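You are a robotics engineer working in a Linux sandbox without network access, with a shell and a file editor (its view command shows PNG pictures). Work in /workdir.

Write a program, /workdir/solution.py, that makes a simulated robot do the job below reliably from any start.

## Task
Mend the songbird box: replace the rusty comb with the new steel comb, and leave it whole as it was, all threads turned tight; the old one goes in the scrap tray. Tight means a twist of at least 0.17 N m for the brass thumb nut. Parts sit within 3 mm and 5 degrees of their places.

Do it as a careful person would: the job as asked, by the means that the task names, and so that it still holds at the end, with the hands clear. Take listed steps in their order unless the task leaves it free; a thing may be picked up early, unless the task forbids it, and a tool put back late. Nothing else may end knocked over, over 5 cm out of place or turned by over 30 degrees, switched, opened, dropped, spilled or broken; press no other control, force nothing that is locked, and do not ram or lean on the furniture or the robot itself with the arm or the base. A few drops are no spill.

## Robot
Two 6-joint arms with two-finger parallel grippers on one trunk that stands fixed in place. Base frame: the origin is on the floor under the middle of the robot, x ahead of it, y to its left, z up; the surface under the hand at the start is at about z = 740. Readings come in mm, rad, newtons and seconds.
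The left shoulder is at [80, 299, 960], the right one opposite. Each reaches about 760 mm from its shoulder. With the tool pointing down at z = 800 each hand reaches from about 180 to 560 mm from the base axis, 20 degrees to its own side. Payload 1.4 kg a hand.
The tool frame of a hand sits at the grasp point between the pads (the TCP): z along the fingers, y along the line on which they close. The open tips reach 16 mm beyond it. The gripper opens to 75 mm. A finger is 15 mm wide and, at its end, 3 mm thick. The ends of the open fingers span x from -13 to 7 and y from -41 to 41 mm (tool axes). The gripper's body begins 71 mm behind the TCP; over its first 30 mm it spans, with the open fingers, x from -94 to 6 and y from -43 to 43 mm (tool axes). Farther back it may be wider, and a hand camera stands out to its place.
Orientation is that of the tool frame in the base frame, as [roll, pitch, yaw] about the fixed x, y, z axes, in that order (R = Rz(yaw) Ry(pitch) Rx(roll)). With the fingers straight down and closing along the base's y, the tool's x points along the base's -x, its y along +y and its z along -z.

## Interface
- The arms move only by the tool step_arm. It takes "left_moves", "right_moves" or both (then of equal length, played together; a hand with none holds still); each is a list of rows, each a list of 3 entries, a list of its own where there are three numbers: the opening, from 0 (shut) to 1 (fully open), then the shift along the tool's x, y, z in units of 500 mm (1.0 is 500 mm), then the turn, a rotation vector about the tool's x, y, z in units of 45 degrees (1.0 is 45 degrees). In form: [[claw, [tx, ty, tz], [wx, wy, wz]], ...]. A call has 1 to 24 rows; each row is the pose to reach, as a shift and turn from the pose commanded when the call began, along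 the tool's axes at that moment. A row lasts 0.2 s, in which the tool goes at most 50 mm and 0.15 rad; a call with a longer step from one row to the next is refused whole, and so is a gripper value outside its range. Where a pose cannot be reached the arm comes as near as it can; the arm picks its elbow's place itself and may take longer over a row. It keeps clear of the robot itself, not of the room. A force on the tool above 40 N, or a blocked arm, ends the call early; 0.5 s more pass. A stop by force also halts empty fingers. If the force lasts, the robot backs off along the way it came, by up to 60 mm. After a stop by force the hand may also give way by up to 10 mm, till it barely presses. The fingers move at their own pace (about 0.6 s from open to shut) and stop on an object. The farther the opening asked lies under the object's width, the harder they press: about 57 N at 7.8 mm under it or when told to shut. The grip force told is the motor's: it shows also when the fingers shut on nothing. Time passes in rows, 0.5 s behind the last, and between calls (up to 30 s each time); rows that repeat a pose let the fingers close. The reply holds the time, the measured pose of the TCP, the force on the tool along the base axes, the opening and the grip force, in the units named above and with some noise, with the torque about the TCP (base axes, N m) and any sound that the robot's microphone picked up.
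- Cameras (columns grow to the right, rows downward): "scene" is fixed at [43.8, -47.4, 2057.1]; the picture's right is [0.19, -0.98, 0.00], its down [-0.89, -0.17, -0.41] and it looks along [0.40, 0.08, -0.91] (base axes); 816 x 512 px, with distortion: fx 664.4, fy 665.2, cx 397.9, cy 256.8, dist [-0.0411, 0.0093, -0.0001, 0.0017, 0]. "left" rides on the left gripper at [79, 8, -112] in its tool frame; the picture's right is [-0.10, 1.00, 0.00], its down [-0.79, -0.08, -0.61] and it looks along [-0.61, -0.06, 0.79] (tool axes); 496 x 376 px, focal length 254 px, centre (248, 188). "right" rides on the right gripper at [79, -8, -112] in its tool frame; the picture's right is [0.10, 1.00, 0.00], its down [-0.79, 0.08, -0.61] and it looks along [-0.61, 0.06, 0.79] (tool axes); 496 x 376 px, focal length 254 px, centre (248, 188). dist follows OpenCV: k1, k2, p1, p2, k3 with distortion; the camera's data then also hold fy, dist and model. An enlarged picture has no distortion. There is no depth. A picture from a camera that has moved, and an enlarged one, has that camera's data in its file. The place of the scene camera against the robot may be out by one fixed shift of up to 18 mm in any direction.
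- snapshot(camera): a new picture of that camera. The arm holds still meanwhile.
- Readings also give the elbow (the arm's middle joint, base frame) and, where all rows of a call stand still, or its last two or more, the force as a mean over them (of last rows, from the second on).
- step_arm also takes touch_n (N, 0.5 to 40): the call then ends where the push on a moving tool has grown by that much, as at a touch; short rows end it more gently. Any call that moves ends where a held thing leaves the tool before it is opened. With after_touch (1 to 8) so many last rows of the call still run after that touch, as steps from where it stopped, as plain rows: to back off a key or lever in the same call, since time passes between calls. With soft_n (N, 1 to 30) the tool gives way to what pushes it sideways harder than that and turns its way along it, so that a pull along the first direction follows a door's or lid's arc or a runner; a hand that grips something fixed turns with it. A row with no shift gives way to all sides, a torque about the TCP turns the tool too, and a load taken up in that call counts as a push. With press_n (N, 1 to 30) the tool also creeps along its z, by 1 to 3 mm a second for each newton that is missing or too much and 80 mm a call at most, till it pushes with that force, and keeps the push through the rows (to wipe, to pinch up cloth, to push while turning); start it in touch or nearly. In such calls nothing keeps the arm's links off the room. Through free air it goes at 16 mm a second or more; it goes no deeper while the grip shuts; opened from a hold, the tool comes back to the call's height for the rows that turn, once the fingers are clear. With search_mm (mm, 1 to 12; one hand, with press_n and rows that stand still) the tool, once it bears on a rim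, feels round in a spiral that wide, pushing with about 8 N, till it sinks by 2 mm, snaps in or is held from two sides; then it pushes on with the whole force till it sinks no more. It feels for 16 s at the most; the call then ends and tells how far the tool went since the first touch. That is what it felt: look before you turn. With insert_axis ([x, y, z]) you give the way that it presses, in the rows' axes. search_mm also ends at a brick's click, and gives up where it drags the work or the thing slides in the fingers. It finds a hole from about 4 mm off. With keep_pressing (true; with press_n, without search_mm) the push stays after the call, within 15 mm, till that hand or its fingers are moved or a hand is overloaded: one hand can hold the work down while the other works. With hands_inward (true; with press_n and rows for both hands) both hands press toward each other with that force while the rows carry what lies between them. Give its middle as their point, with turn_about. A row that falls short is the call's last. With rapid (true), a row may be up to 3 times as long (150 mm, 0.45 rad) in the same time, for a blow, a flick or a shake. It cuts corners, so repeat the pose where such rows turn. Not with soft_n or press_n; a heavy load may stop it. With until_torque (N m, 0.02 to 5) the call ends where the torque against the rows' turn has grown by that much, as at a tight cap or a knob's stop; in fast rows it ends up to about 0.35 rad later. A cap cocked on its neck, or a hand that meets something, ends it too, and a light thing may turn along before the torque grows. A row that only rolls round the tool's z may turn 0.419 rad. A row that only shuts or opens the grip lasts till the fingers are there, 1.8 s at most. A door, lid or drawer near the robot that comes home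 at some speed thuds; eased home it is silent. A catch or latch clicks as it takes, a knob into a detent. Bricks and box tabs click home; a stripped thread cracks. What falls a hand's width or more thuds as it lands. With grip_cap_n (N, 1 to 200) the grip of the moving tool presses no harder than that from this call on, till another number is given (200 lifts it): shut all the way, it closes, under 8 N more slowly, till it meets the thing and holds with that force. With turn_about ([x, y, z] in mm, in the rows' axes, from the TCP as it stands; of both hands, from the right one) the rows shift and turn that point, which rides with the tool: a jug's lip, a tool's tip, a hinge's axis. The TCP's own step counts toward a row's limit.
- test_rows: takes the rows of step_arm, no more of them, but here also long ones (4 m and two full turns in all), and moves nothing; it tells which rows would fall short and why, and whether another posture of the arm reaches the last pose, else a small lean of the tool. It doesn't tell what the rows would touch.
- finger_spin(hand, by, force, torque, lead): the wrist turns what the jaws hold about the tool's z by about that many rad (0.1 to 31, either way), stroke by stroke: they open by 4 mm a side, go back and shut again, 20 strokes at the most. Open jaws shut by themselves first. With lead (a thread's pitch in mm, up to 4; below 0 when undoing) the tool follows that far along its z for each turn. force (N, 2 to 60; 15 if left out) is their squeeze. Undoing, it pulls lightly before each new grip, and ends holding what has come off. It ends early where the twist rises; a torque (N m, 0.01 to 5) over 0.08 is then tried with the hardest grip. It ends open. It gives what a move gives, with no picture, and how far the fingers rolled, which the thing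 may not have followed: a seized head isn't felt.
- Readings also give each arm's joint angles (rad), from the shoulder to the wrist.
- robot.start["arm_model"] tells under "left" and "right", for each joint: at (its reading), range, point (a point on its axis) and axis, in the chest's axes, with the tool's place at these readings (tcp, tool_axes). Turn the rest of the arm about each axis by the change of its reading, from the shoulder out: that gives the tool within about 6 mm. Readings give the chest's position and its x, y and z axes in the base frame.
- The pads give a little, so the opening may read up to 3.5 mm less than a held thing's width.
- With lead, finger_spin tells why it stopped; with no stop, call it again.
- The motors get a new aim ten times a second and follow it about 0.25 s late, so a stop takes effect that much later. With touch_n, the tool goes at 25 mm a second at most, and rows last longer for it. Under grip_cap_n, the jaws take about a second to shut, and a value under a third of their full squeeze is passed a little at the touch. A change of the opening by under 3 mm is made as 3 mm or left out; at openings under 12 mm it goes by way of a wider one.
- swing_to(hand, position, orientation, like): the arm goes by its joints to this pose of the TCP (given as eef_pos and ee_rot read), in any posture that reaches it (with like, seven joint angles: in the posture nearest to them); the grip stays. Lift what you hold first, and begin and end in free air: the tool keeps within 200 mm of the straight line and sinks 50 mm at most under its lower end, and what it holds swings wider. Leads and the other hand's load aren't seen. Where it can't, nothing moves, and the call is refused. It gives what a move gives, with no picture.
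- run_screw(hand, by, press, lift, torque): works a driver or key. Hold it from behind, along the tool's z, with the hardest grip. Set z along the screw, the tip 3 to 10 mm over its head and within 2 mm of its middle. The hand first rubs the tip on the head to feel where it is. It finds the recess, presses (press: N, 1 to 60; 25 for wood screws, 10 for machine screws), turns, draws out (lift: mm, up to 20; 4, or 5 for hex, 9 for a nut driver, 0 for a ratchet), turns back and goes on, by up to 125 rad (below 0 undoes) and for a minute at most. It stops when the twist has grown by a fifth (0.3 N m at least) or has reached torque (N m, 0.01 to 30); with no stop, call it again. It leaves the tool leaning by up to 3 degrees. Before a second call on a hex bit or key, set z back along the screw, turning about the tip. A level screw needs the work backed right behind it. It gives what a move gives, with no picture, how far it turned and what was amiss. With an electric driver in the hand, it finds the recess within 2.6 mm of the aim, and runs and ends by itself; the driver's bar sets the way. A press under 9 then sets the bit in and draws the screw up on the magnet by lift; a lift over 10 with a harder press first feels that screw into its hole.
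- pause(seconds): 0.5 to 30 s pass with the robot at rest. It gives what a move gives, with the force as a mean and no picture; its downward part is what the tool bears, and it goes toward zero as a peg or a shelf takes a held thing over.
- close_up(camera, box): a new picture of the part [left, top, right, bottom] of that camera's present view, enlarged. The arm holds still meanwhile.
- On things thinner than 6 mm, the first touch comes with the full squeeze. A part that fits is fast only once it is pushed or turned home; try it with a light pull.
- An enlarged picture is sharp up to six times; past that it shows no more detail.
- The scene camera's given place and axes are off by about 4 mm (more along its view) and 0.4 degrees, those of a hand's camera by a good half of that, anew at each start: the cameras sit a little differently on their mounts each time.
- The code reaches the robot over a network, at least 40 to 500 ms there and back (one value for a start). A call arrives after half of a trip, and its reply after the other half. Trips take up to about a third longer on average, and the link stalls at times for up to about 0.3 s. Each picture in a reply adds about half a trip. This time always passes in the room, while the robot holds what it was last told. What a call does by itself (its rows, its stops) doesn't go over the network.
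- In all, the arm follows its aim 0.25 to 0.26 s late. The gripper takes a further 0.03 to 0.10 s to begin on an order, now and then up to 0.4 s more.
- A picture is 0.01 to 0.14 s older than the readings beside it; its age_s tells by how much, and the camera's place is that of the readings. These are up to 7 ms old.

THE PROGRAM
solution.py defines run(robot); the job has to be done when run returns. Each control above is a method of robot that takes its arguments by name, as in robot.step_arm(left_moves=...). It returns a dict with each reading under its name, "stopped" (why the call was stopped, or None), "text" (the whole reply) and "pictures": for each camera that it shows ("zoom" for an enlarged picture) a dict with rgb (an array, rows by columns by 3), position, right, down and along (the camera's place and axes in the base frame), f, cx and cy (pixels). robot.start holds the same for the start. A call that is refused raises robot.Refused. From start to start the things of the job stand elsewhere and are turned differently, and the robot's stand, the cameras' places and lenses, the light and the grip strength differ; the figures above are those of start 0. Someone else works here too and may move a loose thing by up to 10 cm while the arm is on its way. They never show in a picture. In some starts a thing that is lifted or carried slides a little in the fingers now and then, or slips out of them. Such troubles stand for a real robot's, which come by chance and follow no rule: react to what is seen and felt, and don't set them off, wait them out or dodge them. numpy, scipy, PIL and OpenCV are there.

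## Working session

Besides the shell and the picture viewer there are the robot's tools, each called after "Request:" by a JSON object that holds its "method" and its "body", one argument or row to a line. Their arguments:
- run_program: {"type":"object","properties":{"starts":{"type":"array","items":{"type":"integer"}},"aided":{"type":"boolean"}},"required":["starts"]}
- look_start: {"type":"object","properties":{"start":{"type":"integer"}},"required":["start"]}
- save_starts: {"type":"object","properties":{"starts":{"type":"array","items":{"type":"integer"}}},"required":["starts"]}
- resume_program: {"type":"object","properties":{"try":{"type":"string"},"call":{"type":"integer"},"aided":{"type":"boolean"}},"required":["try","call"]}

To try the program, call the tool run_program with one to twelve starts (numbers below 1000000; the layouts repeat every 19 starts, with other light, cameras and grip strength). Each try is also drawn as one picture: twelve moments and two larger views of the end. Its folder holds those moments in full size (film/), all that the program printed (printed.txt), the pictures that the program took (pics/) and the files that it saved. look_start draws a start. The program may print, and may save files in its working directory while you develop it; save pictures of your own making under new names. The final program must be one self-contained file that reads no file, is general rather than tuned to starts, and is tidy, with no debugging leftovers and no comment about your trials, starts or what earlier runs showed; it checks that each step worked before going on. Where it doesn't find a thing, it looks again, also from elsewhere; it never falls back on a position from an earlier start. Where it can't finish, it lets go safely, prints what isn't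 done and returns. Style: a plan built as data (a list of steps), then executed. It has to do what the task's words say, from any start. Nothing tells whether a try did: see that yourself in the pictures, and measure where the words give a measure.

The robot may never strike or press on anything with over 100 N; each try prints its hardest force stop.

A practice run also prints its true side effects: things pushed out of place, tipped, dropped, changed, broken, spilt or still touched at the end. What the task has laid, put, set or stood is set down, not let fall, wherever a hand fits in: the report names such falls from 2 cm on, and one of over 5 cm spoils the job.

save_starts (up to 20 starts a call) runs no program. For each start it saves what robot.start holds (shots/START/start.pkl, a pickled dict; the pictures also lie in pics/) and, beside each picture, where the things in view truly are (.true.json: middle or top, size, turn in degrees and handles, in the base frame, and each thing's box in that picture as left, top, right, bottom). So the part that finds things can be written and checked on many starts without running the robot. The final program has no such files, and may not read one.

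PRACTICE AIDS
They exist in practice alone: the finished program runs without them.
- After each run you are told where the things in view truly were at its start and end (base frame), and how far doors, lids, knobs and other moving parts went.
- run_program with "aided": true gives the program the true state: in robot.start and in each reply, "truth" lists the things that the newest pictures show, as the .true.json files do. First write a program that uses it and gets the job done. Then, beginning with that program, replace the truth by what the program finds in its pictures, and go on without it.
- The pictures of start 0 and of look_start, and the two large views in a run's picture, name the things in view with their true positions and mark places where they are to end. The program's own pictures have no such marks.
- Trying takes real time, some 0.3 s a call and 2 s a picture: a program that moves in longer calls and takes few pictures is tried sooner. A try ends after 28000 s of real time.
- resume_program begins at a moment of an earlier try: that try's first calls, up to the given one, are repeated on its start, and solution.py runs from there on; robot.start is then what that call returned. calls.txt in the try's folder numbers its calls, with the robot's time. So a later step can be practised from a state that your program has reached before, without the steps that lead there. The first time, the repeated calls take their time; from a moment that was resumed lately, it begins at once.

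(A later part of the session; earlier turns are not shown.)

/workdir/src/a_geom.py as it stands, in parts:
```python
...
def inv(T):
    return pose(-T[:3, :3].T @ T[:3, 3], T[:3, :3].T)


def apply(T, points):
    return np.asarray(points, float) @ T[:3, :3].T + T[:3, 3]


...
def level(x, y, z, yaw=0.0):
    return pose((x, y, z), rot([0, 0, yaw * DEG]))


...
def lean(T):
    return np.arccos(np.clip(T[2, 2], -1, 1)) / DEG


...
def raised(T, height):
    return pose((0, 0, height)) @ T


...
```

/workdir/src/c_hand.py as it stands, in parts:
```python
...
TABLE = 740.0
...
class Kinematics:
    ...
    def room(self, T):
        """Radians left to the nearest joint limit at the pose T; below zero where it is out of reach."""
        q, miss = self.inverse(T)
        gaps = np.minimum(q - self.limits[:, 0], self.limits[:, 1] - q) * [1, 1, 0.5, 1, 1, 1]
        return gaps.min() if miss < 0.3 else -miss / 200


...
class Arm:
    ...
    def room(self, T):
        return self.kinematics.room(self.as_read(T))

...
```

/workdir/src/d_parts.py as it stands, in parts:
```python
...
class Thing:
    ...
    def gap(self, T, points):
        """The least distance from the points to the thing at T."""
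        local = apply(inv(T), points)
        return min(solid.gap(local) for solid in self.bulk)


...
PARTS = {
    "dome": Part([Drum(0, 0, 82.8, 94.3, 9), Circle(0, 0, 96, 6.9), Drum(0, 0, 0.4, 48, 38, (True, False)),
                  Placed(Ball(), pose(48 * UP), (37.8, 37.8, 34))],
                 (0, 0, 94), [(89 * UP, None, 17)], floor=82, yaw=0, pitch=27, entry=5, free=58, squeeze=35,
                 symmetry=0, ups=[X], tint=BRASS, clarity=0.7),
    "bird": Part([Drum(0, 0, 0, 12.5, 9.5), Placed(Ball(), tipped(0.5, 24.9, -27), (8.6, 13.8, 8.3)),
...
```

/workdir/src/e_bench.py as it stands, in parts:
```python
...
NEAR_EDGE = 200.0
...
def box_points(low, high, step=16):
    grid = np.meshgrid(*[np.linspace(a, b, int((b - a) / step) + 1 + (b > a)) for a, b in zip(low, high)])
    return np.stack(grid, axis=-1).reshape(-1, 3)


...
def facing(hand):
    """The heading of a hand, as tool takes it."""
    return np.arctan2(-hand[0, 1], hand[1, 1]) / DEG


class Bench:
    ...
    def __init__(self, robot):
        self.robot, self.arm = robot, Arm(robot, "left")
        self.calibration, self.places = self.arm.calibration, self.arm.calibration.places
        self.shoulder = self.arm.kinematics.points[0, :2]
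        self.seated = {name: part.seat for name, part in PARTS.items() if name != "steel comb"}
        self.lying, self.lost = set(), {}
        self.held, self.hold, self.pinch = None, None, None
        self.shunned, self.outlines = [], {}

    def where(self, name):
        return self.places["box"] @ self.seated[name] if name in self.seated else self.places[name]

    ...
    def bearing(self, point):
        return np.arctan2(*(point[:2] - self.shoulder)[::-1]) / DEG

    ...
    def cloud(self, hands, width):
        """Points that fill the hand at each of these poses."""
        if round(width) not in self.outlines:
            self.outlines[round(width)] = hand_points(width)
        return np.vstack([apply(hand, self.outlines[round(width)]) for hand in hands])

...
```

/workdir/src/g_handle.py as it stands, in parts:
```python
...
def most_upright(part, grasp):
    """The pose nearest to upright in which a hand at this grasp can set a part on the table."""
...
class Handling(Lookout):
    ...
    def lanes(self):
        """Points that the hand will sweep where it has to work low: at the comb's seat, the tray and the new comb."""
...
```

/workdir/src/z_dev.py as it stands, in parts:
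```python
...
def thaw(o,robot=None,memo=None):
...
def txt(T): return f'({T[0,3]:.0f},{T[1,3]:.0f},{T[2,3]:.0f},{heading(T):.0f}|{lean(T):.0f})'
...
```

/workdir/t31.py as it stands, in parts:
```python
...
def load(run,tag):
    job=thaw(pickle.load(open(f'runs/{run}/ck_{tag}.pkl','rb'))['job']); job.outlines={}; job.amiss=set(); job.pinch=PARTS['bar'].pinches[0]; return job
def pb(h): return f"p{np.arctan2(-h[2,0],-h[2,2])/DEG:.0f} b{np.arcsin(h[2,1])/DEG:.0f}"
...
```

```bash
cd /workdir; python summ.py 032 12 | cut -c1-200; for d in runs/032_start*; do echo $d; awk '/== step 13 /,/== step 15 /' $d/dbg.txt | grep -E "nut height|== step" | awk '{printf "%s ", ($1=="==")? "|"$3 : $3}'; echo; done
```

```text
032_start138 19 at call 988 real 2517s cpu 82s: en pop@-1.0 T0.24/0.27/0.39 T0.23/0.29/0.33/0.41 snap@12.6
  [4] sight dome fit12 pic[43] share=0.41 n=184 d=[-1.6  -2.59 -0.    0.08  0.01 -0.21]
  [17] sight dome fit127 pic[472] share=0.33 n=148 d=[-2.48 -0.26 -1.07 -0.    0.06  0.01]
  [17] sight dome fit128 pic[473] share=0.41 n=194 d=[-0.02 -0.29 -0.02  0.01 -0.02 -0.  ]
  [17] sight dome fit129 pic[475] share=0.40 n=224 d=[-0.03  0.28  0.16  0.02 -0.01  0.  ]
  [17] inspect dome fit130 pic[476] share=0.48 n=186 d=[ 4.15  1.45  0.36  0.79 -3.35 -0.02]
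  [17] inspect dome fit131 pic[478, 480] share=0.63 n=532 d=[-4.24  1.27  2.57  0.91 -0.12  0.02]
  [17] !! TROUBLE put the dome on the dome does not sit in its place
032_start139 19 at call 661 real 2235s cpu 105s: e pop@-1.6 T0.19/0.29/0.35 T0.22/0.3/0.36 snap@11.8
  [13] sight box fit96 pic[154, 155] share=0.44 n=1499 d=[-0.64  0.18 -0.38  0.    0.23  0.13]
  [13] sight box fit100 pic[162, 163] share=0.46 n=1517 d=[ 0.8  -0.08  0.47  0.08 -0.15 -0.11]
  [14] sight box fit110 pic[174, 175] share=0.47 n=1588 d=[ 0.73  1.34 -0.28  0.07 -0.5  -0.14]
  [14] sight box fit111 pic[176, 177] share=0.46 n=1620 d=[-0.16  0.44  0.48 -0.06 -0.09  0.07]
  [14] sight box fit112 pic[178, 179] share=0.45 n=1629 d=[ 0.11  0.91 -0.43  0.06  0.07  0.07]
  [17] sight dome fit133 pic[204] share=0.46 n=154 d=[-0.63 -0.96 -0.18 -0.05  0.02 -0.  ]
032_start140 19 at call 787 real 2640s cpu 272s: e pop@-2.3 T0.26/0.29/0.39 T0.23/0.31/0.33/0.39 snap@10.4
  [5] inspect bird fit16 pic[29] share=0.46 n=231 d=[-0.15 -0.   -0.12 -0.1  -0.08 -0.18]
  [10] #299 22r  t=527 p=[512.6, -20.6, 923.4] w=0.0 heard: thud | stopped in row 17 (left hand): the held thing left the tool; the commanded pose is now the measured one
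  [10] !! TROUBLE put the rusty comb in the scrap tray the rusty comb slipped out of the fingers
  [10r300] sight rusty comb fit64 pic[136] share=0.11 n=541 d=[ 0.24  0.29  0.11  0.03 -0.   -0.01]
  [10r300] !! TROUBLE put the rusty comb in the scrap tray the rusty comb is not where it was
  [12] inspect bar fit105 pic[201, 202] share=0.73 n=365 d=[-2.73  0.43  2.77  0.35  1.32 -0.46]
  [13] sight box fit113 pic[209, 210] share=0.45 n=1541 d=[-0.35 -1.61 -0.83  0.17 -0.32 -0.23]
  [13] sight box fit115 pic[211, 212] share=0.39 n=1454 d=[ 0.31  0.7  -0.1   0.08 -0.07  0.06]
  [13] sight box fit117 pic[215, 216] share=0.47 n=1505 d=[-0.09  0.57 -1.6   0.17  0.12  0.21]
  [13] sight box fit119 pic[219, 220] share=0.46 n=1504 d=[-0.18  0.7  -1.55  0.11  0.05  0.2 ]
  [14] sight box fit130 pic[233, 234] share=0.47 n=1701 d=[ 0.04  0.57 -0.02  0.1  -0.03  0.12]
032_start141 19 at call 716 real 2045s cpu 78s: en pop@-2.2 T0.23/0.34 T0.25/0.36 snap@11.5
032_start142 19 at call 993 real 2249s cpu 100s: e pop@-0.7 T0.18/0.3/0.33/0.42 T0.25/0.29/0.24/0.11/0.26/0.37 snap@14.1
  [9] inspect bar fit55 pic[250] share=0.81 n=259 d=[ 3.4  -0.36 -3.11 -0.5  -2.1   0.25]
  [11] inspect steel comb fit75 pic[304, 306] share=0.72 n=587 d=[ 0.51  0.12 -6.23  0.45 -2.97 -0.23]
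  [13] sight far nut fit91 pic[350] share=0.07 n=327 d=[ 0.66  0.58  0.21  0.02 -0.03 -0.  ]
  [13] !! TROUBLE turn the far nut on tight the far nut is not where it was
  [13r608] sight box fit100 pic[375, 378] share=0.46 n=1537 d=[-0.11  0.18 -0.4   0.28  0.13 -0.04]
032_start143 19 at call 897 real 2741s cpu 217s: e pop@-0.4 T0.15/0.17/0.14/0.13/0.11 T0.41 T0.35 snap@12.5
  [6] inspect cover fit23 pic[61] share=0.59 n=640 d=[ 2.18 -0.25 -3.86 -0.19 -1.67  1.12]
  [8] sight box fit46 pic[118, 121] share=0.47 n=1902 d=[ 0.45 -0.11 -0.04 -0.08 -0.25 -0.03]
  [9] sight box fit51 pic[130, 131] share=0.45 n=2612 d=[-0.36 -0.74 -0.63 -0.07 -0.36 -0.13]
  [9] sight box fit52 pic[132, 133] share=0.43 n=2526 d=[ 0.1  -0.14 -0.05 -0.07 -0.08 -0.02]
  [9] sight box fit53 pic[134, 136] share=0.46 n=2521 d=[ 0.3  -0.24 -0.45 -0.   -0.08 -0.04]
  [9] inspect bar fit55 pic[138] share=0.64 n=257 d=[ 2.65 -0.7  -2.63 -0.22 -2.57 -0.01]
  [11] #379 5r  t=645 p=[380.8, 358.9, 787.7] w=0.0 stopped in row 5 (left hand): the held thing left the tool; the commanded pose is now the measured one
  [11] !! TROUBLE put the steel comb on the steel comb slipped out of the fingers
  [12] inspect bar fit82 pic[183] share=0.63 n=257 d=[ 2.98 -0.41 -2.58 -0.14 -2.2   0.12]
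  [13] sight box fit99 pic[202, 203] share=0.41 n=1534 d=[-0.04 -1.86 -0.3   0.06  0.    0.17]
  [13] sight box fit101 pic[204, 205] share=0.40 n=1498 d=[-0.47  0.18 -0.35 -0.05  0.12  0.12]
  [13] sight box fit103 pic[208, 209] share=0.47 n=1483 d=[-0.3   0.48 -0.47  0.17  0.32 -0.  ]
032_start144 9r319 at call 319 real 1012s cpu 88s: pop@-6.1
  [4] sight dome fit12 pic[32] share=0.45 n=185 d=[-0.31 -1.14  0.98 -0.12 -0.04  0.04]
  [5] inspect bird fit16 pic[44] share=0.39 n=235 d=[-0.26  0.11  0.13  0.03 -0.09 -0.14]
  [6] inspect cover fit22 pic[59] share=0.64 n=627 d=[-0.05 -0.15 -4.47  0.1   0.28 -2.81]
  [8] sight box fit41 pic[100, 102] share=0.45 n=1507 d=[-0.28  0.46 -0.19  0.3  -0.19 -0.2 ]
  [8] sight box fit43 pic[107, 110] share=0.47 n=1842 d=[-0.66 -0.75  0.37 -0.11 -0.03 -0.31]
  [8] sight box fit44 pic[111, 114] share=0.45 n=1884 d=[-0.42 -1.38 -0.1  -0.31 -0.07 -0.11]
  [8] sight box fit45 pic[115, 118] share=0.44 n=1883 d=[-0.6  -1.1  -0.15 -0.21 -0.02 -0.18]
  [8] sight box fit46 pic[119, 122] share=0.45 n=1893 d=[-0.38 -0.58  0.   -0.21  0.03 -0.1 ]
  [8] sight box fit47 pic[123, 126] share=0.45 n=1898 d=[ 0.15 -1.1   0.24 -0.15 -0.07 -0.08]
  [9] sight box fit51 pic[130, 131] share=0.45 n=2660 d=[-0.08  1.05  0.1   0.14 -0.26 -0.16]
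  [9] sight box fit52 pic[132, 133] share=0.45 n=2516 d=[ 0.17  0.68 -0.22  0.01 -0.01  0.09]
  [9] sight box fit53 pic[134, 135] share=0.45 n=2497 d=[-0.04 -0.31 -0.3   0.    0.06  0.01]
032_start145 19 at call 915 real 2513s cpu 80s: en pop@-1.2 T0.19/0.31/0.37 T0.19/0.31/0.15/0.19/0.36 snap@11.8
  [4] sight dome fit12 pic[40] share=0.45 n=180 d=[-2.09  1.56 -0.71 -0.    0.04  0.03]
  [13] inspect far nut fit93 pic[326, 329] share=0.93 n=246 d=[ 0.61  0.88 -3.87  0.15 -0.18 -0.  ]
  [17] sight dome fit133 pic[460] share=0.38 n=150 d=[-1.06  1.44 -0.64  0.07  0.03  0.01]
  [17] sight dome fit134 pic[462] share=0.46 n=191 d=[-0.32 -0.09  0.03  0.01  0.01 -0.  ]
  [17] sight dome fit135 pic[463] share=0.42 n=213 d=[-0.13 -0.35 -0.01 -0.02 -0.   -0.  ]
  [17] inspect dome fit136 pic[464] share=0.59 n=179 d=[-2.69 -0.34  3.81 -0.07 -2.02 -0.  ]
032_start146 19 at call 643 real 1940s cpu 83s: en pop@-1.0 T0.23/0.33/0.38 T0.26/0.36 snap@11.5
  [9] inspect bar fit54 pic[93] share=0.75 n=259 d=[ 2.76 -0.33 -2.71 -0.06 -1.67  0.16]
  [12] inspect bar fit77 pic[120] share=0.76 n=219 d=[ 0.94 -0.26 -0.05  0.07 -2.59 -0.07]
032_start147 19 at call 883 real 2878s cpu 390s: e pop@-1.7 T0.22/0.3/0.25/0.14/0.3/0.36 T0.25/0.34 snap@9.8
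  [8] #251 24r  t=466 p=[516.8, 162.3, 904.5] w=0.0 heard: thud | stopped in row 10 (left hand): the held thing left the tool; the commanded pose is now the measured one
  [8] !! TROUBLE take the far nut off the far nut slipped out of the fingers
  [8r252] sight far nut fit49 pic[113] share=0.47 n=289 d=[ 3.06  0.38 -4.96  0.14 -0.54  0.01]
  [8r252] !! TROUBLE take the far nut off the far nut lies where the fingers can't take it
  [8r276] !! TROUBLE take the far nut off the far nut lies where the fingers can't take it
  [8r300] !! TROUBLE take the far nut off the far nut lies where the fingers can't take it
  [8r324] sight far nut fit53 pic[158] share=0.44 n=369 d=[-0.09  3.89 -1.38 -0.42  0.09  0.03]
  [8r324] inspect far nut fit56 pic[162] share=0.40 n=428 d=[-0.05  0.27  0.36 -0.12  0.22  0.  ]
  [8r324] sight far nut fit70 pic[180] share=0.24 n=160 d=[ 0.68  0.64  0.57  0.02  0.03 -0.02]
  [8r324] !! TROUBLE take the far nut off the far nut is not where it was
  [9] inspect bar fit81 pic[196] share=0.73 n=221 d=[ 4.14 -0.05 -3.24  0.26 -1.44  0.17]
  [11] #502 24r  t=1033 p=[586.6, 513.5, 873.4] w=0.0 stopped in row 4 (left hand): the held thing left the tool; the commanded pose is now the measured one
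032_start148 19 at call 1016 real 2725s cpu 98s: e pop@-1.5 T0.23/0.34 T0.33/0.43 snap@11.4
  [8] sight box fit45 pic[168, 171] share=0.45 n=1863 d=[-0.25  0.1  -1.07  0.   -0.2  -0.21]
  [12] inspect bar fit84 pic[268, 270] share=0.71 n=379 d=[-2.7   0.96  2.66  0.58  2.15 -0.12]
  [12] inspect bar fit86 pic[272, 274] share=0.71 n=369 d=[-3.03  0.44  2.17  0.27  0.49  0.01]
  [12] inspect bar fit88 pic[276, 278] share=0.75 n=340 d=[ 7.31 -1.33 -6.32 -0.87 -3.01  0.46]
032_start149 19 at call 901 real 2326s cpu 124s: e pop@-0.9 T0.19/0.28/0.33/0.23/0.03/0.28/0.42 T0.22/0.3/0.07/0.12/0.14/0.1/0.1/0.17/0.17/0.12/0.17 T0.37 snap@13.6
  [5] sight bird fit18 pic[66] share=0.47 n=254 d=[ 0.2   0.62 -0.37  0.09 -0.1  -0.72]
  [6] #142 17r  t=170 p=[335.0, -50.5, 852.3] w=0.0 stopped in row 17 (left hand): the held thing left the tool; the commanded pose is now the measured one
  [6] !! TROUBLE take the cover off the cover slipped out of the fingers
  [7] sight box fit33 pic[123, 125] share=0.47 n=1701 d=[-0.46  1.52  0.08 -0.15  0.29 -0.03]
  [8] sight box fit46 pic[177, 180] share=0.47 n=1495 d=[ 0.55  0.55 -0.22  0.15  0.06 -0.15]
  [8] sight box fit47 pic[182, 185] share=0.45 n=1895 d=[ 0.57 -0.06  0.3  -0.09 -0.53 -0.04]
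  [8] sight box fit49 pic[192, 195] share=0.43 n=1892 d=[-0.05 -0.24  0.08 -0.24 -0.33 -0.09]
  [8] sight box fit50 pic[197, 200] share=0.44 n=1880 d=[-0.04 -0.    0.06 -0.17 -0.21 -0.05]
  [8] sight box fit51 pic[202, 205] share=0.42 n=1881 d=[-0.03  0.1  -0.35 -0.29 -0.16  0.18]
  [8] sight box fit52 pic[207, 210] share=0.46 n=1889 d=[ 0.56  0.21  0.41 -0.2  -0.29  0.03]
  [9] sight box fit56 pic[216, 218] share=0.47 n=2198 d=[ 0.08  0.48 -0.59  0.   -0.22 -0.05]
  [9] sight box fit57 pic[221, 223] share=0.45 n=2074 d=[ 0.29  0.34 -0.23 -0.08 -0.    0.06]
runs/032_start138
|13 4.93 3.69 2.52 0.96 0.10 |14 4.83 3.55 2.25 0.94 -0.25 |15 
runs/032_start139
|13 5.06 3.94 2.56 1.13 -0.07 |14 5.00 3.32 2.41 1.25 -0.37 |15 
runs/032_start140
|13 5.40 4.16 2.97 1.73 -0.05 |14 4.94 3.57 2.27 1.10 -0.51 |15 
runs/032_start141
|13 5.25 3.91 2.79 1.60 0.49 |14 4.99 3.74 2.47 1.18 0.54 |15 
runs/032_start142
|13 |13r608 5.23 4.00 2.71 1.41 0.29 |14 4.61 3.39 2.12 0.87 0.40 |15 
runs/032_start143
|13 5.53 4.16 2.35 1.52 0.06 -0.04 |14 |14r585 |14r613 |14r643 4.19 2.89 1.61 0.42 -0.35 |15 
runs/032_start144

runs/032_start145
|13 4.14 2.95 1.86 0.63 0.31 |14 4.77 3.51 2.25 1.00 0.10 |15 
runs/032_start146
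|13 4.56 3.40 2.34 1.68 0.36 |14 4.94 3.68 2.41 1.20 0.20 |15 
runs/032_start147
|13 5.75 4.52 3.23 1.93 -0.63 |14 5.05 3.64 2.55 1.25 -0.28 |15 
runs/032_start148
|13 3.90 3.02 1.84 1.33 0.38 |14 5.04 3.77 2.55 1.22 0.64 |15 
runs/032_start149
|13 4.79 3.57 2.30 0.90 -0.39 |14 4.14 2.90 1.61 0.38 -0.31 -0.19 |15 
```

```bash
cd /workdir && grep -E "parking|== step|tray_spot" runs/032_start144/dbg.txt | cut -c1-150; tail -8 runs/032_start144/dbg.txt | cut -c1-200; echo; grep -h "parking" runs/032_start1*/dbg.txt | awk '{print $NF}' | sort -n | tail -8
```

```text
== step 0 at call 0 real 0s cpu 0s: get the arms and the hand's camera ready
== step 1 at call 6 real 9s cpu 1s: find the box
== step 2 at call 22 real 52s cpu 10s: find the steel comb
== step 3 at call 32 real 96s cpu 22s: find the tray
== step 4 at call 37 real 112s cpu 24s: take the dome off
  tray_spot -> (594,-15,744,-17|0) hand -17 0.0s
  tray_spot -> (594,-15,744,-17|0) hand -17 0.0s
  parking -> (345,150,740,-28|0) hand -28 0.3s
== step 5 at call 61 real 164s cpu 26s: take the bird off
  tray_spot -> (594,-15,744,-17|0) hand -17 0.0s
  tray_spot -> (594,-15,744,-17|0) hand -17 0.0s
  parking -> (424,361,740,99|0) hand 9 0.3s
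== step 6 at call 92 real 234s cpu 30s: take the cover off
  tray_spot -> (597,-16,744,-32|0) hand -32 0.0s
  tray_spot -> (597,-16,744,-32|0) hand -32 0.0s
  parking -> (345,-60,740,-55|0) hand -52 0.6s
== step 7 at call 123 real 294s cpu 34s: take the near nut off
  tray_spot -> (597,-15,744,-31|0) hand -31 0.0s
  tray_spot -> (597,-15,744,-31|0) hand -31 0.0s
  parking -> (370,270,740,-95|0) hand -6 0.2s
== step 8 at call 206 real 594s cpu 45s: take the far nut off
  tray_spot -> (597,-16,744,-32|0) hand -32 0.0s
  tray_spot -> (597,-16,744,-32|0) hand -32 0.0s
  parking -> (395,420,740,-70|0) hand 20 0.4s
== step 9 at call 297 real 905s cpu 60s: take the bar off
  tray_spot -> (597,-16,744,-32|0) hand -32 0.0s
  tray_spot -> (597,-16,744,-32|0) hand -32 0.0s
== step 9r313 at call 313 real 939s cpu 67s: recover
  tray_spot -> (597,-16,744,-32|0) hand -32 0.0s
  tray_spot -> (597,-16,744,-32|0) hand -32 0.0s
== step 9r314 at call 314 real 951s cpu 70s: recover
  tray_spot -> (597,-16,744,-32|0) hand -32 0.0s
  tray_spot -> (597,-16,744,-32|0) hand -32 0.0s
== step 9r315 at call 315 real 964s cpu 74s: recover
  tray_spot -> (597,-16,744,-32|0) hand -32 0.0s
  tray_spot -> (597,-16,744,-32|0) hand -32 0.0s
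== step 9r316 at call 316 real 975s cpu 77s: recover
  tray_spot -> (597,-16,744,-32|0) hand -32 0.0s
  tray_spot -> (597,-16,744,-32|0) hand -32 0.0s
== step 9r317 at call 317 real 987s cpu 81s: recover
  tray_spot -> (597,-16,744,-32|0) hand -32 0.0s
  tray_spot -> (597,-16,744,-32|0) hand -32 0.0s
== step 9r318 at call 318 real 998s cpu 85s: recover
  tray_spot -> (597,-16,744,-32|0) hand -32 0.0s
  tray_spot -> (597,-16,744,-32|0) hand -32 0.0s
== step 9r319 at call 319 real 1012s cpu 88s: recover
  tray_spot -> (597,-16,744,-32|0) hand -32 0.0s
  tray_spot -> (597,-16,744,-32|0) hand -32 0.0s
  tray_spot -> (597,-16,744,-32|0) hand -32 0.0s
  tray_spot -> (597,-16,744,-32|0) hand -32 0.0s
!! TROUBLE take the bar off there is no room to put the bar down
== step 9r319 at call 319 real 1012s cpu 88s: recover
  tray_spot -> (597,-16,744,-32|0) hand -32 0.0s
  tray_spot -> (597,-16,744,-32|0) hand -32 0.0s
!! TROUBLE take the bar off there is no room to put the bar down
  tray_spot -> (597,-16,744,-32|0) hand -32 0.0s
  tray_spot -> (597,-16,744,-32|0) hand -32 0.0s
#320 21r  t=559 p=[312.0, 403.0, 996.2] F=[1.8, 0.7, -0.2] Tz=0.04 w=15.2 

0.7s
0.9s
1.0s
1.0s
1.4s
2.2s
2.5s
3.4s
```

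View /workdir/runs/032_start144/film.png

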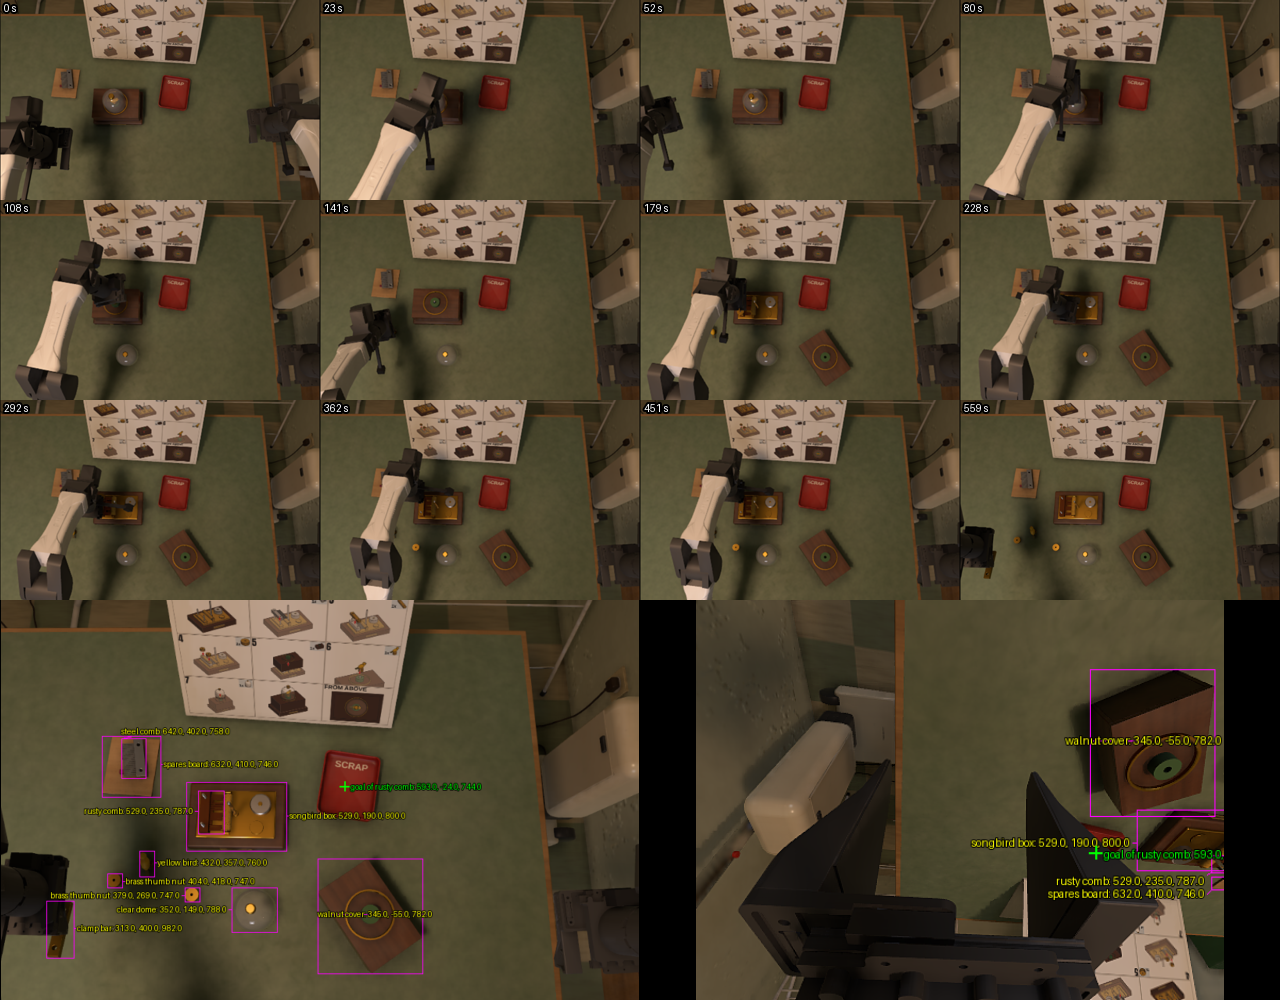

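```bash
cd /workdir && cat > t39.py <<'E'
"t39.py RUN TAG : map of why parking spots are rejected"
import sys
from t31 import *
job=thaw(pickle.load(open(f'runs/{sys.argv[1]}/ck_{sys.argv[2]}.pkl','rb'))['job']); job.outlines={}
self=job; part=PARTS[job.held]; lanes=job.lanes(); grasp=inv(job.hold); body=box_points(part.low,part.high,25); rest=most_upright(part,grasp)
print(job.held,'lean rest',lean(rest),pb(grasp),facing(grasp),{n:txt(job.where(n)) for n in job.lying},'shoulder',job.shoulder)
margin=float(sys.argv[3])
for x in range(570,240,-25):
    row=''
    for y in range(750,-200,-30):
        best='.'; order='.dxglrtcO'
        for turn in range(-90,91,30):
            point=np.array([x,y,TABLE]); bearing=self.bearing(point); spot=level(*point,bearing+turn-facing(rest@grasp))@rest; points=apply(spot,body); hand=spot@grasp
            hands=[raised(hand,h) for h in (0,15,45)]; pts=self.cloud(hands,self.pinch.width+13)
            if np.linalg.norm(point[:2]-self.shoulder)<=240: c='d'
            elif points[:,0].min()<=NEAR_EDGE: c='x'
            elif self.gap(points)<=margin: c='g'
            elif part.gap(spot,lanes)<=margin*.6: c='l'
            elif not all(self.arm.room(T)>0.15 for T in hands[::2]): c='r'
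            elif pts[:,2].min()<=TABLE-1: c='t'
            elif self.gap(pts)<=margin*.6: c='c'
            else: c='O'
            if order.index(c)>order.index(best): best=c
        row+=best+' '
    print(x,row)
print('   ',' '.join(str(abs(y)//100%10) if y%90==0 else ' ' for y in range(750,-200,-30)))
E
time python t39.py 032_start144 9r313 10
```

```text
bar lean rest 0.0 p17 b0 0.014067073696970023 {'tray': '(591,-26,740,-8|0)', 'box': '(523,192,740,1|0)', 'near nut': '(370,270,740,-95|0)', 'bird': '(429,361,740,100|0)', 'far nut': '(393,420,740,-70|0)', 'steel comb': '(651,394,752,-169|15)', 'dome': '(344,148,740,-28|0)', 'cover': '(341,-58,740,-55|0)'} shoulder [ 59.9 300.1]
570 r r r r r r r r t t t t t t t g g g g g g g g r g g g g g r r r 
545 r r r r r r r t t t t t t t t g g g g g g g g t g g g g g r r r 
520 r r r r r t t t t t t t t t t g g g g g g g g t g g g g r r r r 
495 r r r r t t t t t t t t t t t g g g g g g g g t t t r r r r r r 
470 r r r t t t t t t t t t t t t g g g g g g g g t t t t t r r r r 
445 r r t t t t t t t t t t g g t t g g g g g g t t t t g g r r r r 
420 r t t t t t t t t t t g t g t t t t t t t t t t t g g g g r r r 
395 r t t t t t t t t t g g t g t t g t t t g t t t g g g g g r r r 
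370 t t t t t t t t t t t g t t t g g t t g g g t t g g g g g g r r 
345 t t t t t t t t t t t t t t t t g t t g g g t t g g g g g g r r 
320 t t t t t t t t t t t t t t t t t t t g g g t t t g g g g g g t 
295 t t t t t t t t t t t t t t d d d t t t g t t t t t g g g g g t 
270 t t t t t t t t t t t t d d d d d d d t t t t t t t g g g g t t 
245 t t t t t t t t t t d d d d d d d d d d d t t t t t t g g t t t 
      7     6     5     4     3     2     1     0     0     0     1
real	0m17.727s
user	0m17.142s
sys	0m0.133s
```

```bash
cd /workdir && for d in runs/032_start*; do echo -n "${d:14} "; awk '/== step/{s=$3} /peck/{n[s]++; if(!(s in o)){o[s]=1; k[++c]=s}} END{for(i=1;i<=c;i++) printf "%s:%d ",k[i],n[k[i]]; print ""}' $d/dbg.txt; done; grep -h "inspect bar" runs/032_start*/dbg.txt | cut -c1-120 | head -70; awk '/== step 9 /,/== step 9r313/' runs/032_start144/dbg.txt | cut -c1-170
```

```text
138 11:1 12:1 13:1 14:1 15:2 16:1 17:1 17r936:1 
139 11:1 12:1 13:1 14:1 15:1 16:1 17:1 
140 11:1 12:3 13:1 14:1 15:1 16:1 17:2 
141 11:1 12:1 13:1 14:1 15:1 16:1 17:2 
142 11:1 12:2 13r608:1 14:1 15:1 16:1 17:2 
143 11r380:1 12:4 13:1 14r643:1 15:1 16:1 17:1 
144 
145 11:1 12:1 13:1 14:1 15:1 16:1 17:1 
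146 11:1 12:1 13:1 14:1 15:1 16:1 17:2 
147 11r503:1 12:1 13:1 14:1 15:1 16:6 17:1 
148 11:1 12:2 13:1 14:1 15:5 16:6 17:2 
149 11:1 12:1 13:1 14:1 15:1 16:1 17:1 
  inspect bar fit53 pic[233] share=0.71 n=256 d=[ 1.27 -0.08 -0.76  0.27  0.12  0.45]
  inspect bar fit54 pic[235] share=0.73 n=216 d=[ 0.05  0.07 -0.33 -0.   -0.33 -0.26]
  inspect bar fit76 pic[302] share=0.71 n=212 d=[ 0.34 -0.11  0.02  0.03  0.21 -0.03]
  inspect bar fit77 pic[305, 308] share=0.69 n=305 d=[-0.48  0.37  0.55  0.03  0.12 -0.07]
  inspect bar fit79 pic[311, 314] share=0.74 n=353 d=[ 1.47 -0.26 -1.68  0.29 -0.87  0.35]
  inspect bar fit54 pic[108] share=0.71 n=214 d=[ 0.73 -0.25 -0.17  0.    0.2   0.22]
  inspect bar fit55 pic[109] share=0.73 n=266 d=[ 1.8   0.24 -1.74  0.19 -1.86  0.22]
  inspect bar fit83 pic[141] share=0.65 n=214 d=[ 0.37 -0.21 -0.46 -0.01  0.2  -0.07]
  inspect bar fit84 pic[142, 143] share=0.67 n=305 d=[ 1.67  0.08 -2.47  0.15 -1.32  0.23]
  inspect bar fit86 pic[144, 145] share=0.68 n=358 d=[ 0.08  0.04 -0.04  0.22 -0.1   0.07]
  inspect bar fit54 pic[100] share=0.74 n=267 d=[ 0.19  0.1  -0.91 -0.63 -0.5   0.3 ]
  inspect bar fit55 pic[101] share=0.65 n=263 d=[ 0.35 -0.4  -0.04 -0.11 -0.18 -0.07]
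  inspect bar fit98 pic[194] share=0.75 n=261 d=[ 1.87 -0.37 -1.87 -0.5  -1.13 -0.09]
  inspect bar fit99 pic[195, 196] share=0.66 n=367 d=[ 0.31  0.03 -0.49 -0.05  0.13  0.31]
  inspect bar fit101 pic[197, 198] share=0.66 n=362 d=[ 0.19 -0.01 -0.23 -0.06 -0.07  0.16]
  inspect bar fit103 pic[199, 200] share=0.63 n=358 d=[ 0.21  0.04  0.09 -0.06 -0.05  0.09]
  inspect bar fit105 pic[201, 202] share=0.73 n=365 d=[-2.73  0.43  2.77  0.35  1.32 -0.46]
  inspect bar fit54 pic[133] share=0.72 n=261 d=[ 0.99  0.14  0.05 -0.09  0.28  0.08]
  inspect bar fit55 pic[134] share=0.80 n=261 d=[ 2.03 -0.46 -2.1  -0.26 -2.   -0.11]
  inspect bar fit83 pic[177] share=0.78 n=265 d=[ 0.2  -0.15 -0.23 -0.01 -0.12  0.03]
  inspect bar fit84 pic[178, 179] share=0.71 n=377 d=[ 0.47  0.08 -0.66 -0.13 -0.05  0.18]
  inspect bar fit86 pic[180, 181] share=0.73 n=378 d=[ 0.21  0.   -0.31 -0.05 -0.11  0.04]
  inspect bar fit54 pic[248] share=0.80 n=260 d=[-0.74  0.09  1.49 -0.46  1.32 -0.45]
  inspect bar fit55 pic[250] share=0.81 n=259 d=[ 3.4  -0.36 -3.11 -0.5  -2.1   0.25]
  inspect bar fit83 pic[325] share=0.77 n=263 d=[ 1.93 -0.29 -1.76 -0.35 -1.02 -0.66]
  inspect bar fit84 pic[328, 331] share=0.63 n=367 d=[-0.19 -0.02  0.17 -0.02  0.04 -0.02]
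  inspect bar fit86 pic[334, 336] share=0.68 n=360 d=[-0.06  0.04  0.02 -0.06  0.08  0.22]
  inspect bar fit88 pic[339, 342] share=0.68 n=358 d=[-0.45  0.05  0.31  0.01  0.04 -0.06]
  inspect bar fit54 pic[137] share=0.70 n=258 d=[ 1.86  0.16  0.6  -0.11  0.34  0.03]
  inspect bar fit55 pic[138] share=0.64 n=257 d=[ 2.65 -0.7  -2.63 -0.22 -2.57 -0.01]
  inspect bar fit82 pic[183] share=0.63 n=257 d=[ 2.98 -0.41 -2.58 -0.14 -2.2   0.12]
  inspect bar fit83 pic[184, 185] share=0.60 n=370 d=[ 0.45  0.1  -0.61 -0.05  0.39  0.27]
  inspect bar fit85 pic[186, 187] share=0.61 n=360 d=[ 0.1   0.04 -0.09  0.01  0.12  0.11]
  inspect bar fit87 pic[188, 189] share=0.61 n=353 d=[-0.02 -0.01  0.04 -0.08 -0.02 -0.01]
  inspect bar fit89 pic[190, 191] share=0.61 n=358 d=[-0.08 -0.01  0.1  -0.12 -0.05 -0.  ]
  inspect bar fit91 pic[192, 193] share=0.63 n=354 d=[-0.21  0.02  0.2  -0.06  0.04 -0.06]
  inspect bar fit54 pic[136] share=0.62 n=270 d=[-2.48  0.65  2.76 -0.27  2.17 -0.01]
  inspect bar fit54 pic[228] share=0.72 n=261 d=[-0.2   0.18  0.32  0.06  0.49  0.07]
  inspect bar fit55 pic[229] share=0.80 n=256 d=[ 2.03 -0.33 -2.2  -0.08 -1.16 -0.1 ]
  inspect bar fit83 pic[297] share=0.71 n=258 d=[ 0.19 -0.13 -0.6  -0.03 -0.05  0.05]
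  inspect bar fit84 pic[300, 302] share=0.74 n=355 d=[ 0.32  0.02 -0.21 -0.03 -0.11 -0.03]
  inspect bar fit86 pic[305, 307] share=0.74 n=349 d=[ 0.1   0.   -0.06 -0.04 -0.08  0.03]
  inspect bar fit54 pic[93] share=0.75 n=259 d=[ 2.76 -0.33 -2.71 -0.06 -1.67  0.16]
  inspect bar fit55 pic[94] share=0.78 n=216 d=[ 0.09 -0.05  0.32  0.01 -0.01 -0.09]
  inspect bar fit77 pic[120] share=0.76 n=219 d=[ 0.94 -0.26 -0.05  0.07 -2.59 -0.07]
  inspect bar fit78 pic[121, 122] share=0.63 n=313 d=[-0.17  0.03  0.24 -0.01  0.03  0.09]
  inspect bar fit80 pic[123, 124] share=0.65 n=295 d=[ 0.06  0.04 -0.3  -0.01  0.31  0.12]
  inspect bar fit81 pic[196] share=0.73 n=221 d=[ 4.14 -0.05 -3.24  0.26 -1.44  0.17]
  inspect bar fit82 pic[197] share=0.69 n=222 d=[-0.73 -0.18 -0.66 -0.01 -0.02 -0.29]
  inspect bar fit109 pic[236] share=0.72 n=216 d=[ 1.73 -0.28 -1.58 -0.01 -0.95 -0.03]
  inspect bar fit110 pic[237, 238] share=0.64 n=303 d=[ 0.38  0.19 -0.55 -0.01  0.27  0.21]
  inspect bar fit112 pic[239, 240] share=0.64 n=299 d=[0.01 0.06 0.01 0.02 0.13 0.02]
  inspect bar fit54 pic[203] share=0.62 n=258 d=[ 1.25 -0.18 -0.41 -0.02  0.35  0.16]
  inspect bar fit55 pic[204] share=0.70 n=260 d=[-0.26  0.01  0.26 -0.05 -0.14 -0.14]
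  inspect bar fit83 pic[266] share=0.72 n=261 d=[ 0.05 -0.22 -0.22 -0.07 -0.12  0.04]
  inspect bar fit84 pic[268, 270] share=0.71 n=379 d=[-2.7   0.96  2.66  0.58  2.15 -0.12]
  inspect bar fit86 pic[272, 274] share=0.71 n=369 d=[-3.03  0.44  2.17  0.27  0.49  0.01]
  inspect bar fit88 pic[276, 278] share=0.75 n=340 d=[ 7.31 -1.33 -6.32 -0.87 -3.01  0.46]
  inspect bar fit59 pic[230] share=0.63 n=258 d=[ 1.69 -0.21 -0.73 -0.    0.78  0.44]
  inspect bar fit60 pic[231] share=0.67 n=216 d=[ 0.97 -0.13 -1.31 -0.73 -1.22 -0.43]
  inspect bar fit82 pic[279] share=0.66 n=217 d=[ 2.24 -0.29 -2.21 -0.32 -1.03 -0.28]
  inspect bar fit83 pic[281, 283] share=0.59 n=304 d=[ 0.41  0.04 -0.01  0.03 -0.11  0.25]
  inspect bar fit85 pic[285, 287] share=0.59 n=303 d=[ 0.29  0.1  -0.61  0.08  0.19  0.21]
== step 9 at call 297 real 905s cpu 60s: take the bar off
#298 15r  t=497 p=[528.4, 245.3, 860.8] F=[1.4, -0.6, 0.6] Tz=-0.03 w=28.1 
  sight box fit51 pic[130, 131] share=0.45 n=2660 d=[-0.08  1.05  0.1   0.14 -0.26 -0.16]
#301 5r  t=500 p=[529.0, 245.9, 830.5] F=[2.0, -0.3, 1.6] Tz=-0.02 w=28.1 
  sight box fit52 pic[132, 133] share=0.45 n=2516 d=[ 0.17  0.68 -0.22  0.01 -0.01  0.09]
#304 4r  t=504 p=[529.4, 245.6, 819.7] F=[-0.2, -0.1, 0.8] Tz=0.01 w=28.1 
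  sight box fit53 pic[134, 135] share=0.45 n=2497 d=[-0.04 -0.31 -0.3   0.    0.06  0.01]
#307 2r  t=506 p=[528.6, 246.7, 817.5] F=[0.0, 0.3, 1.0] Tz=0.02 w=28.1 
#308 2r  t=507 p=[528.0, 246.7, 815.1] F=[-1.9, 0.0, 0.3] Tz=0.02 w=28.1 
#309 3r  t=508 p=[527.7, 246.7, 814.6] F=[-3.0, 0.1, 0.4] Tz=0.03 w=15.2 
#310 6r  t=510 p=[526.1, 246.6, 818.2] F=[0.6, 0.1, -3.3] Tz=-0.01 w=15.2 
#311 4r  t=512 p=[526.1, 247.0, 827.3] F=[1.6, -0.0, -2.8] Tz=0.0 w=15.2 
#312 3r  t=513 p=[523.7, 247.6, 841.4] F=[0.0, -0.3, -0.6] Tz=-0.01 w=15.2 
  inspect bar fit54 pic[136] share=0.62 n=270 d=[-2.48  0.65  2.76 -0.27  2.17 -0.01]
  tray_spot -> (597,-16,744,-32|0) hand -32 0.0s
  tray_spot -> (597,-16,744,-32|0) hand -32 0.0s
!! TROUBLE take the bar off there is no room to put the bar down
== step 9r313 at call 313 real 939s cpu 67s: recover
```

```bash
cd /workdir && cat fits.py; python fits.py 032_start148 "[83,84,86,88]" 2 700
```

```text
"fits.py RUN '[fit numbers]' cols width : overlays of logged fits (green = result, red = guess)"
import sys
from dv import *
exec(open('src/z_dev.py').read())
def load(run):
    st,S=shots(run); return S,thaw(pickle.load(open(f'runs/{run}/fits.pkl','rb')))
def views_of(S,f): return [View(S[i][0],M,gripper_bodies(f['width'])) for i,M in f['views']]
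if __name__=='__main__':
    S,F=load(sys.argv[1]); ims=[]
    for k in eval(sys.argv[2]):
        f=F[k]
        for v in views_of(S,f)[-1 if len(sys.argv)>5 else 0:]:
            im=overlay(v,[(f['shape'],f['T'])],k=3,others=f['others'],gap=4); cv2.putText(im,f"fit {k} {f['what']}",(90,40),0,1.2,(255,255,255),2); ims.append(im)
    mont(ims,'v/a.png',int(sys.argv[3]),int(sys.argv[4]))
```

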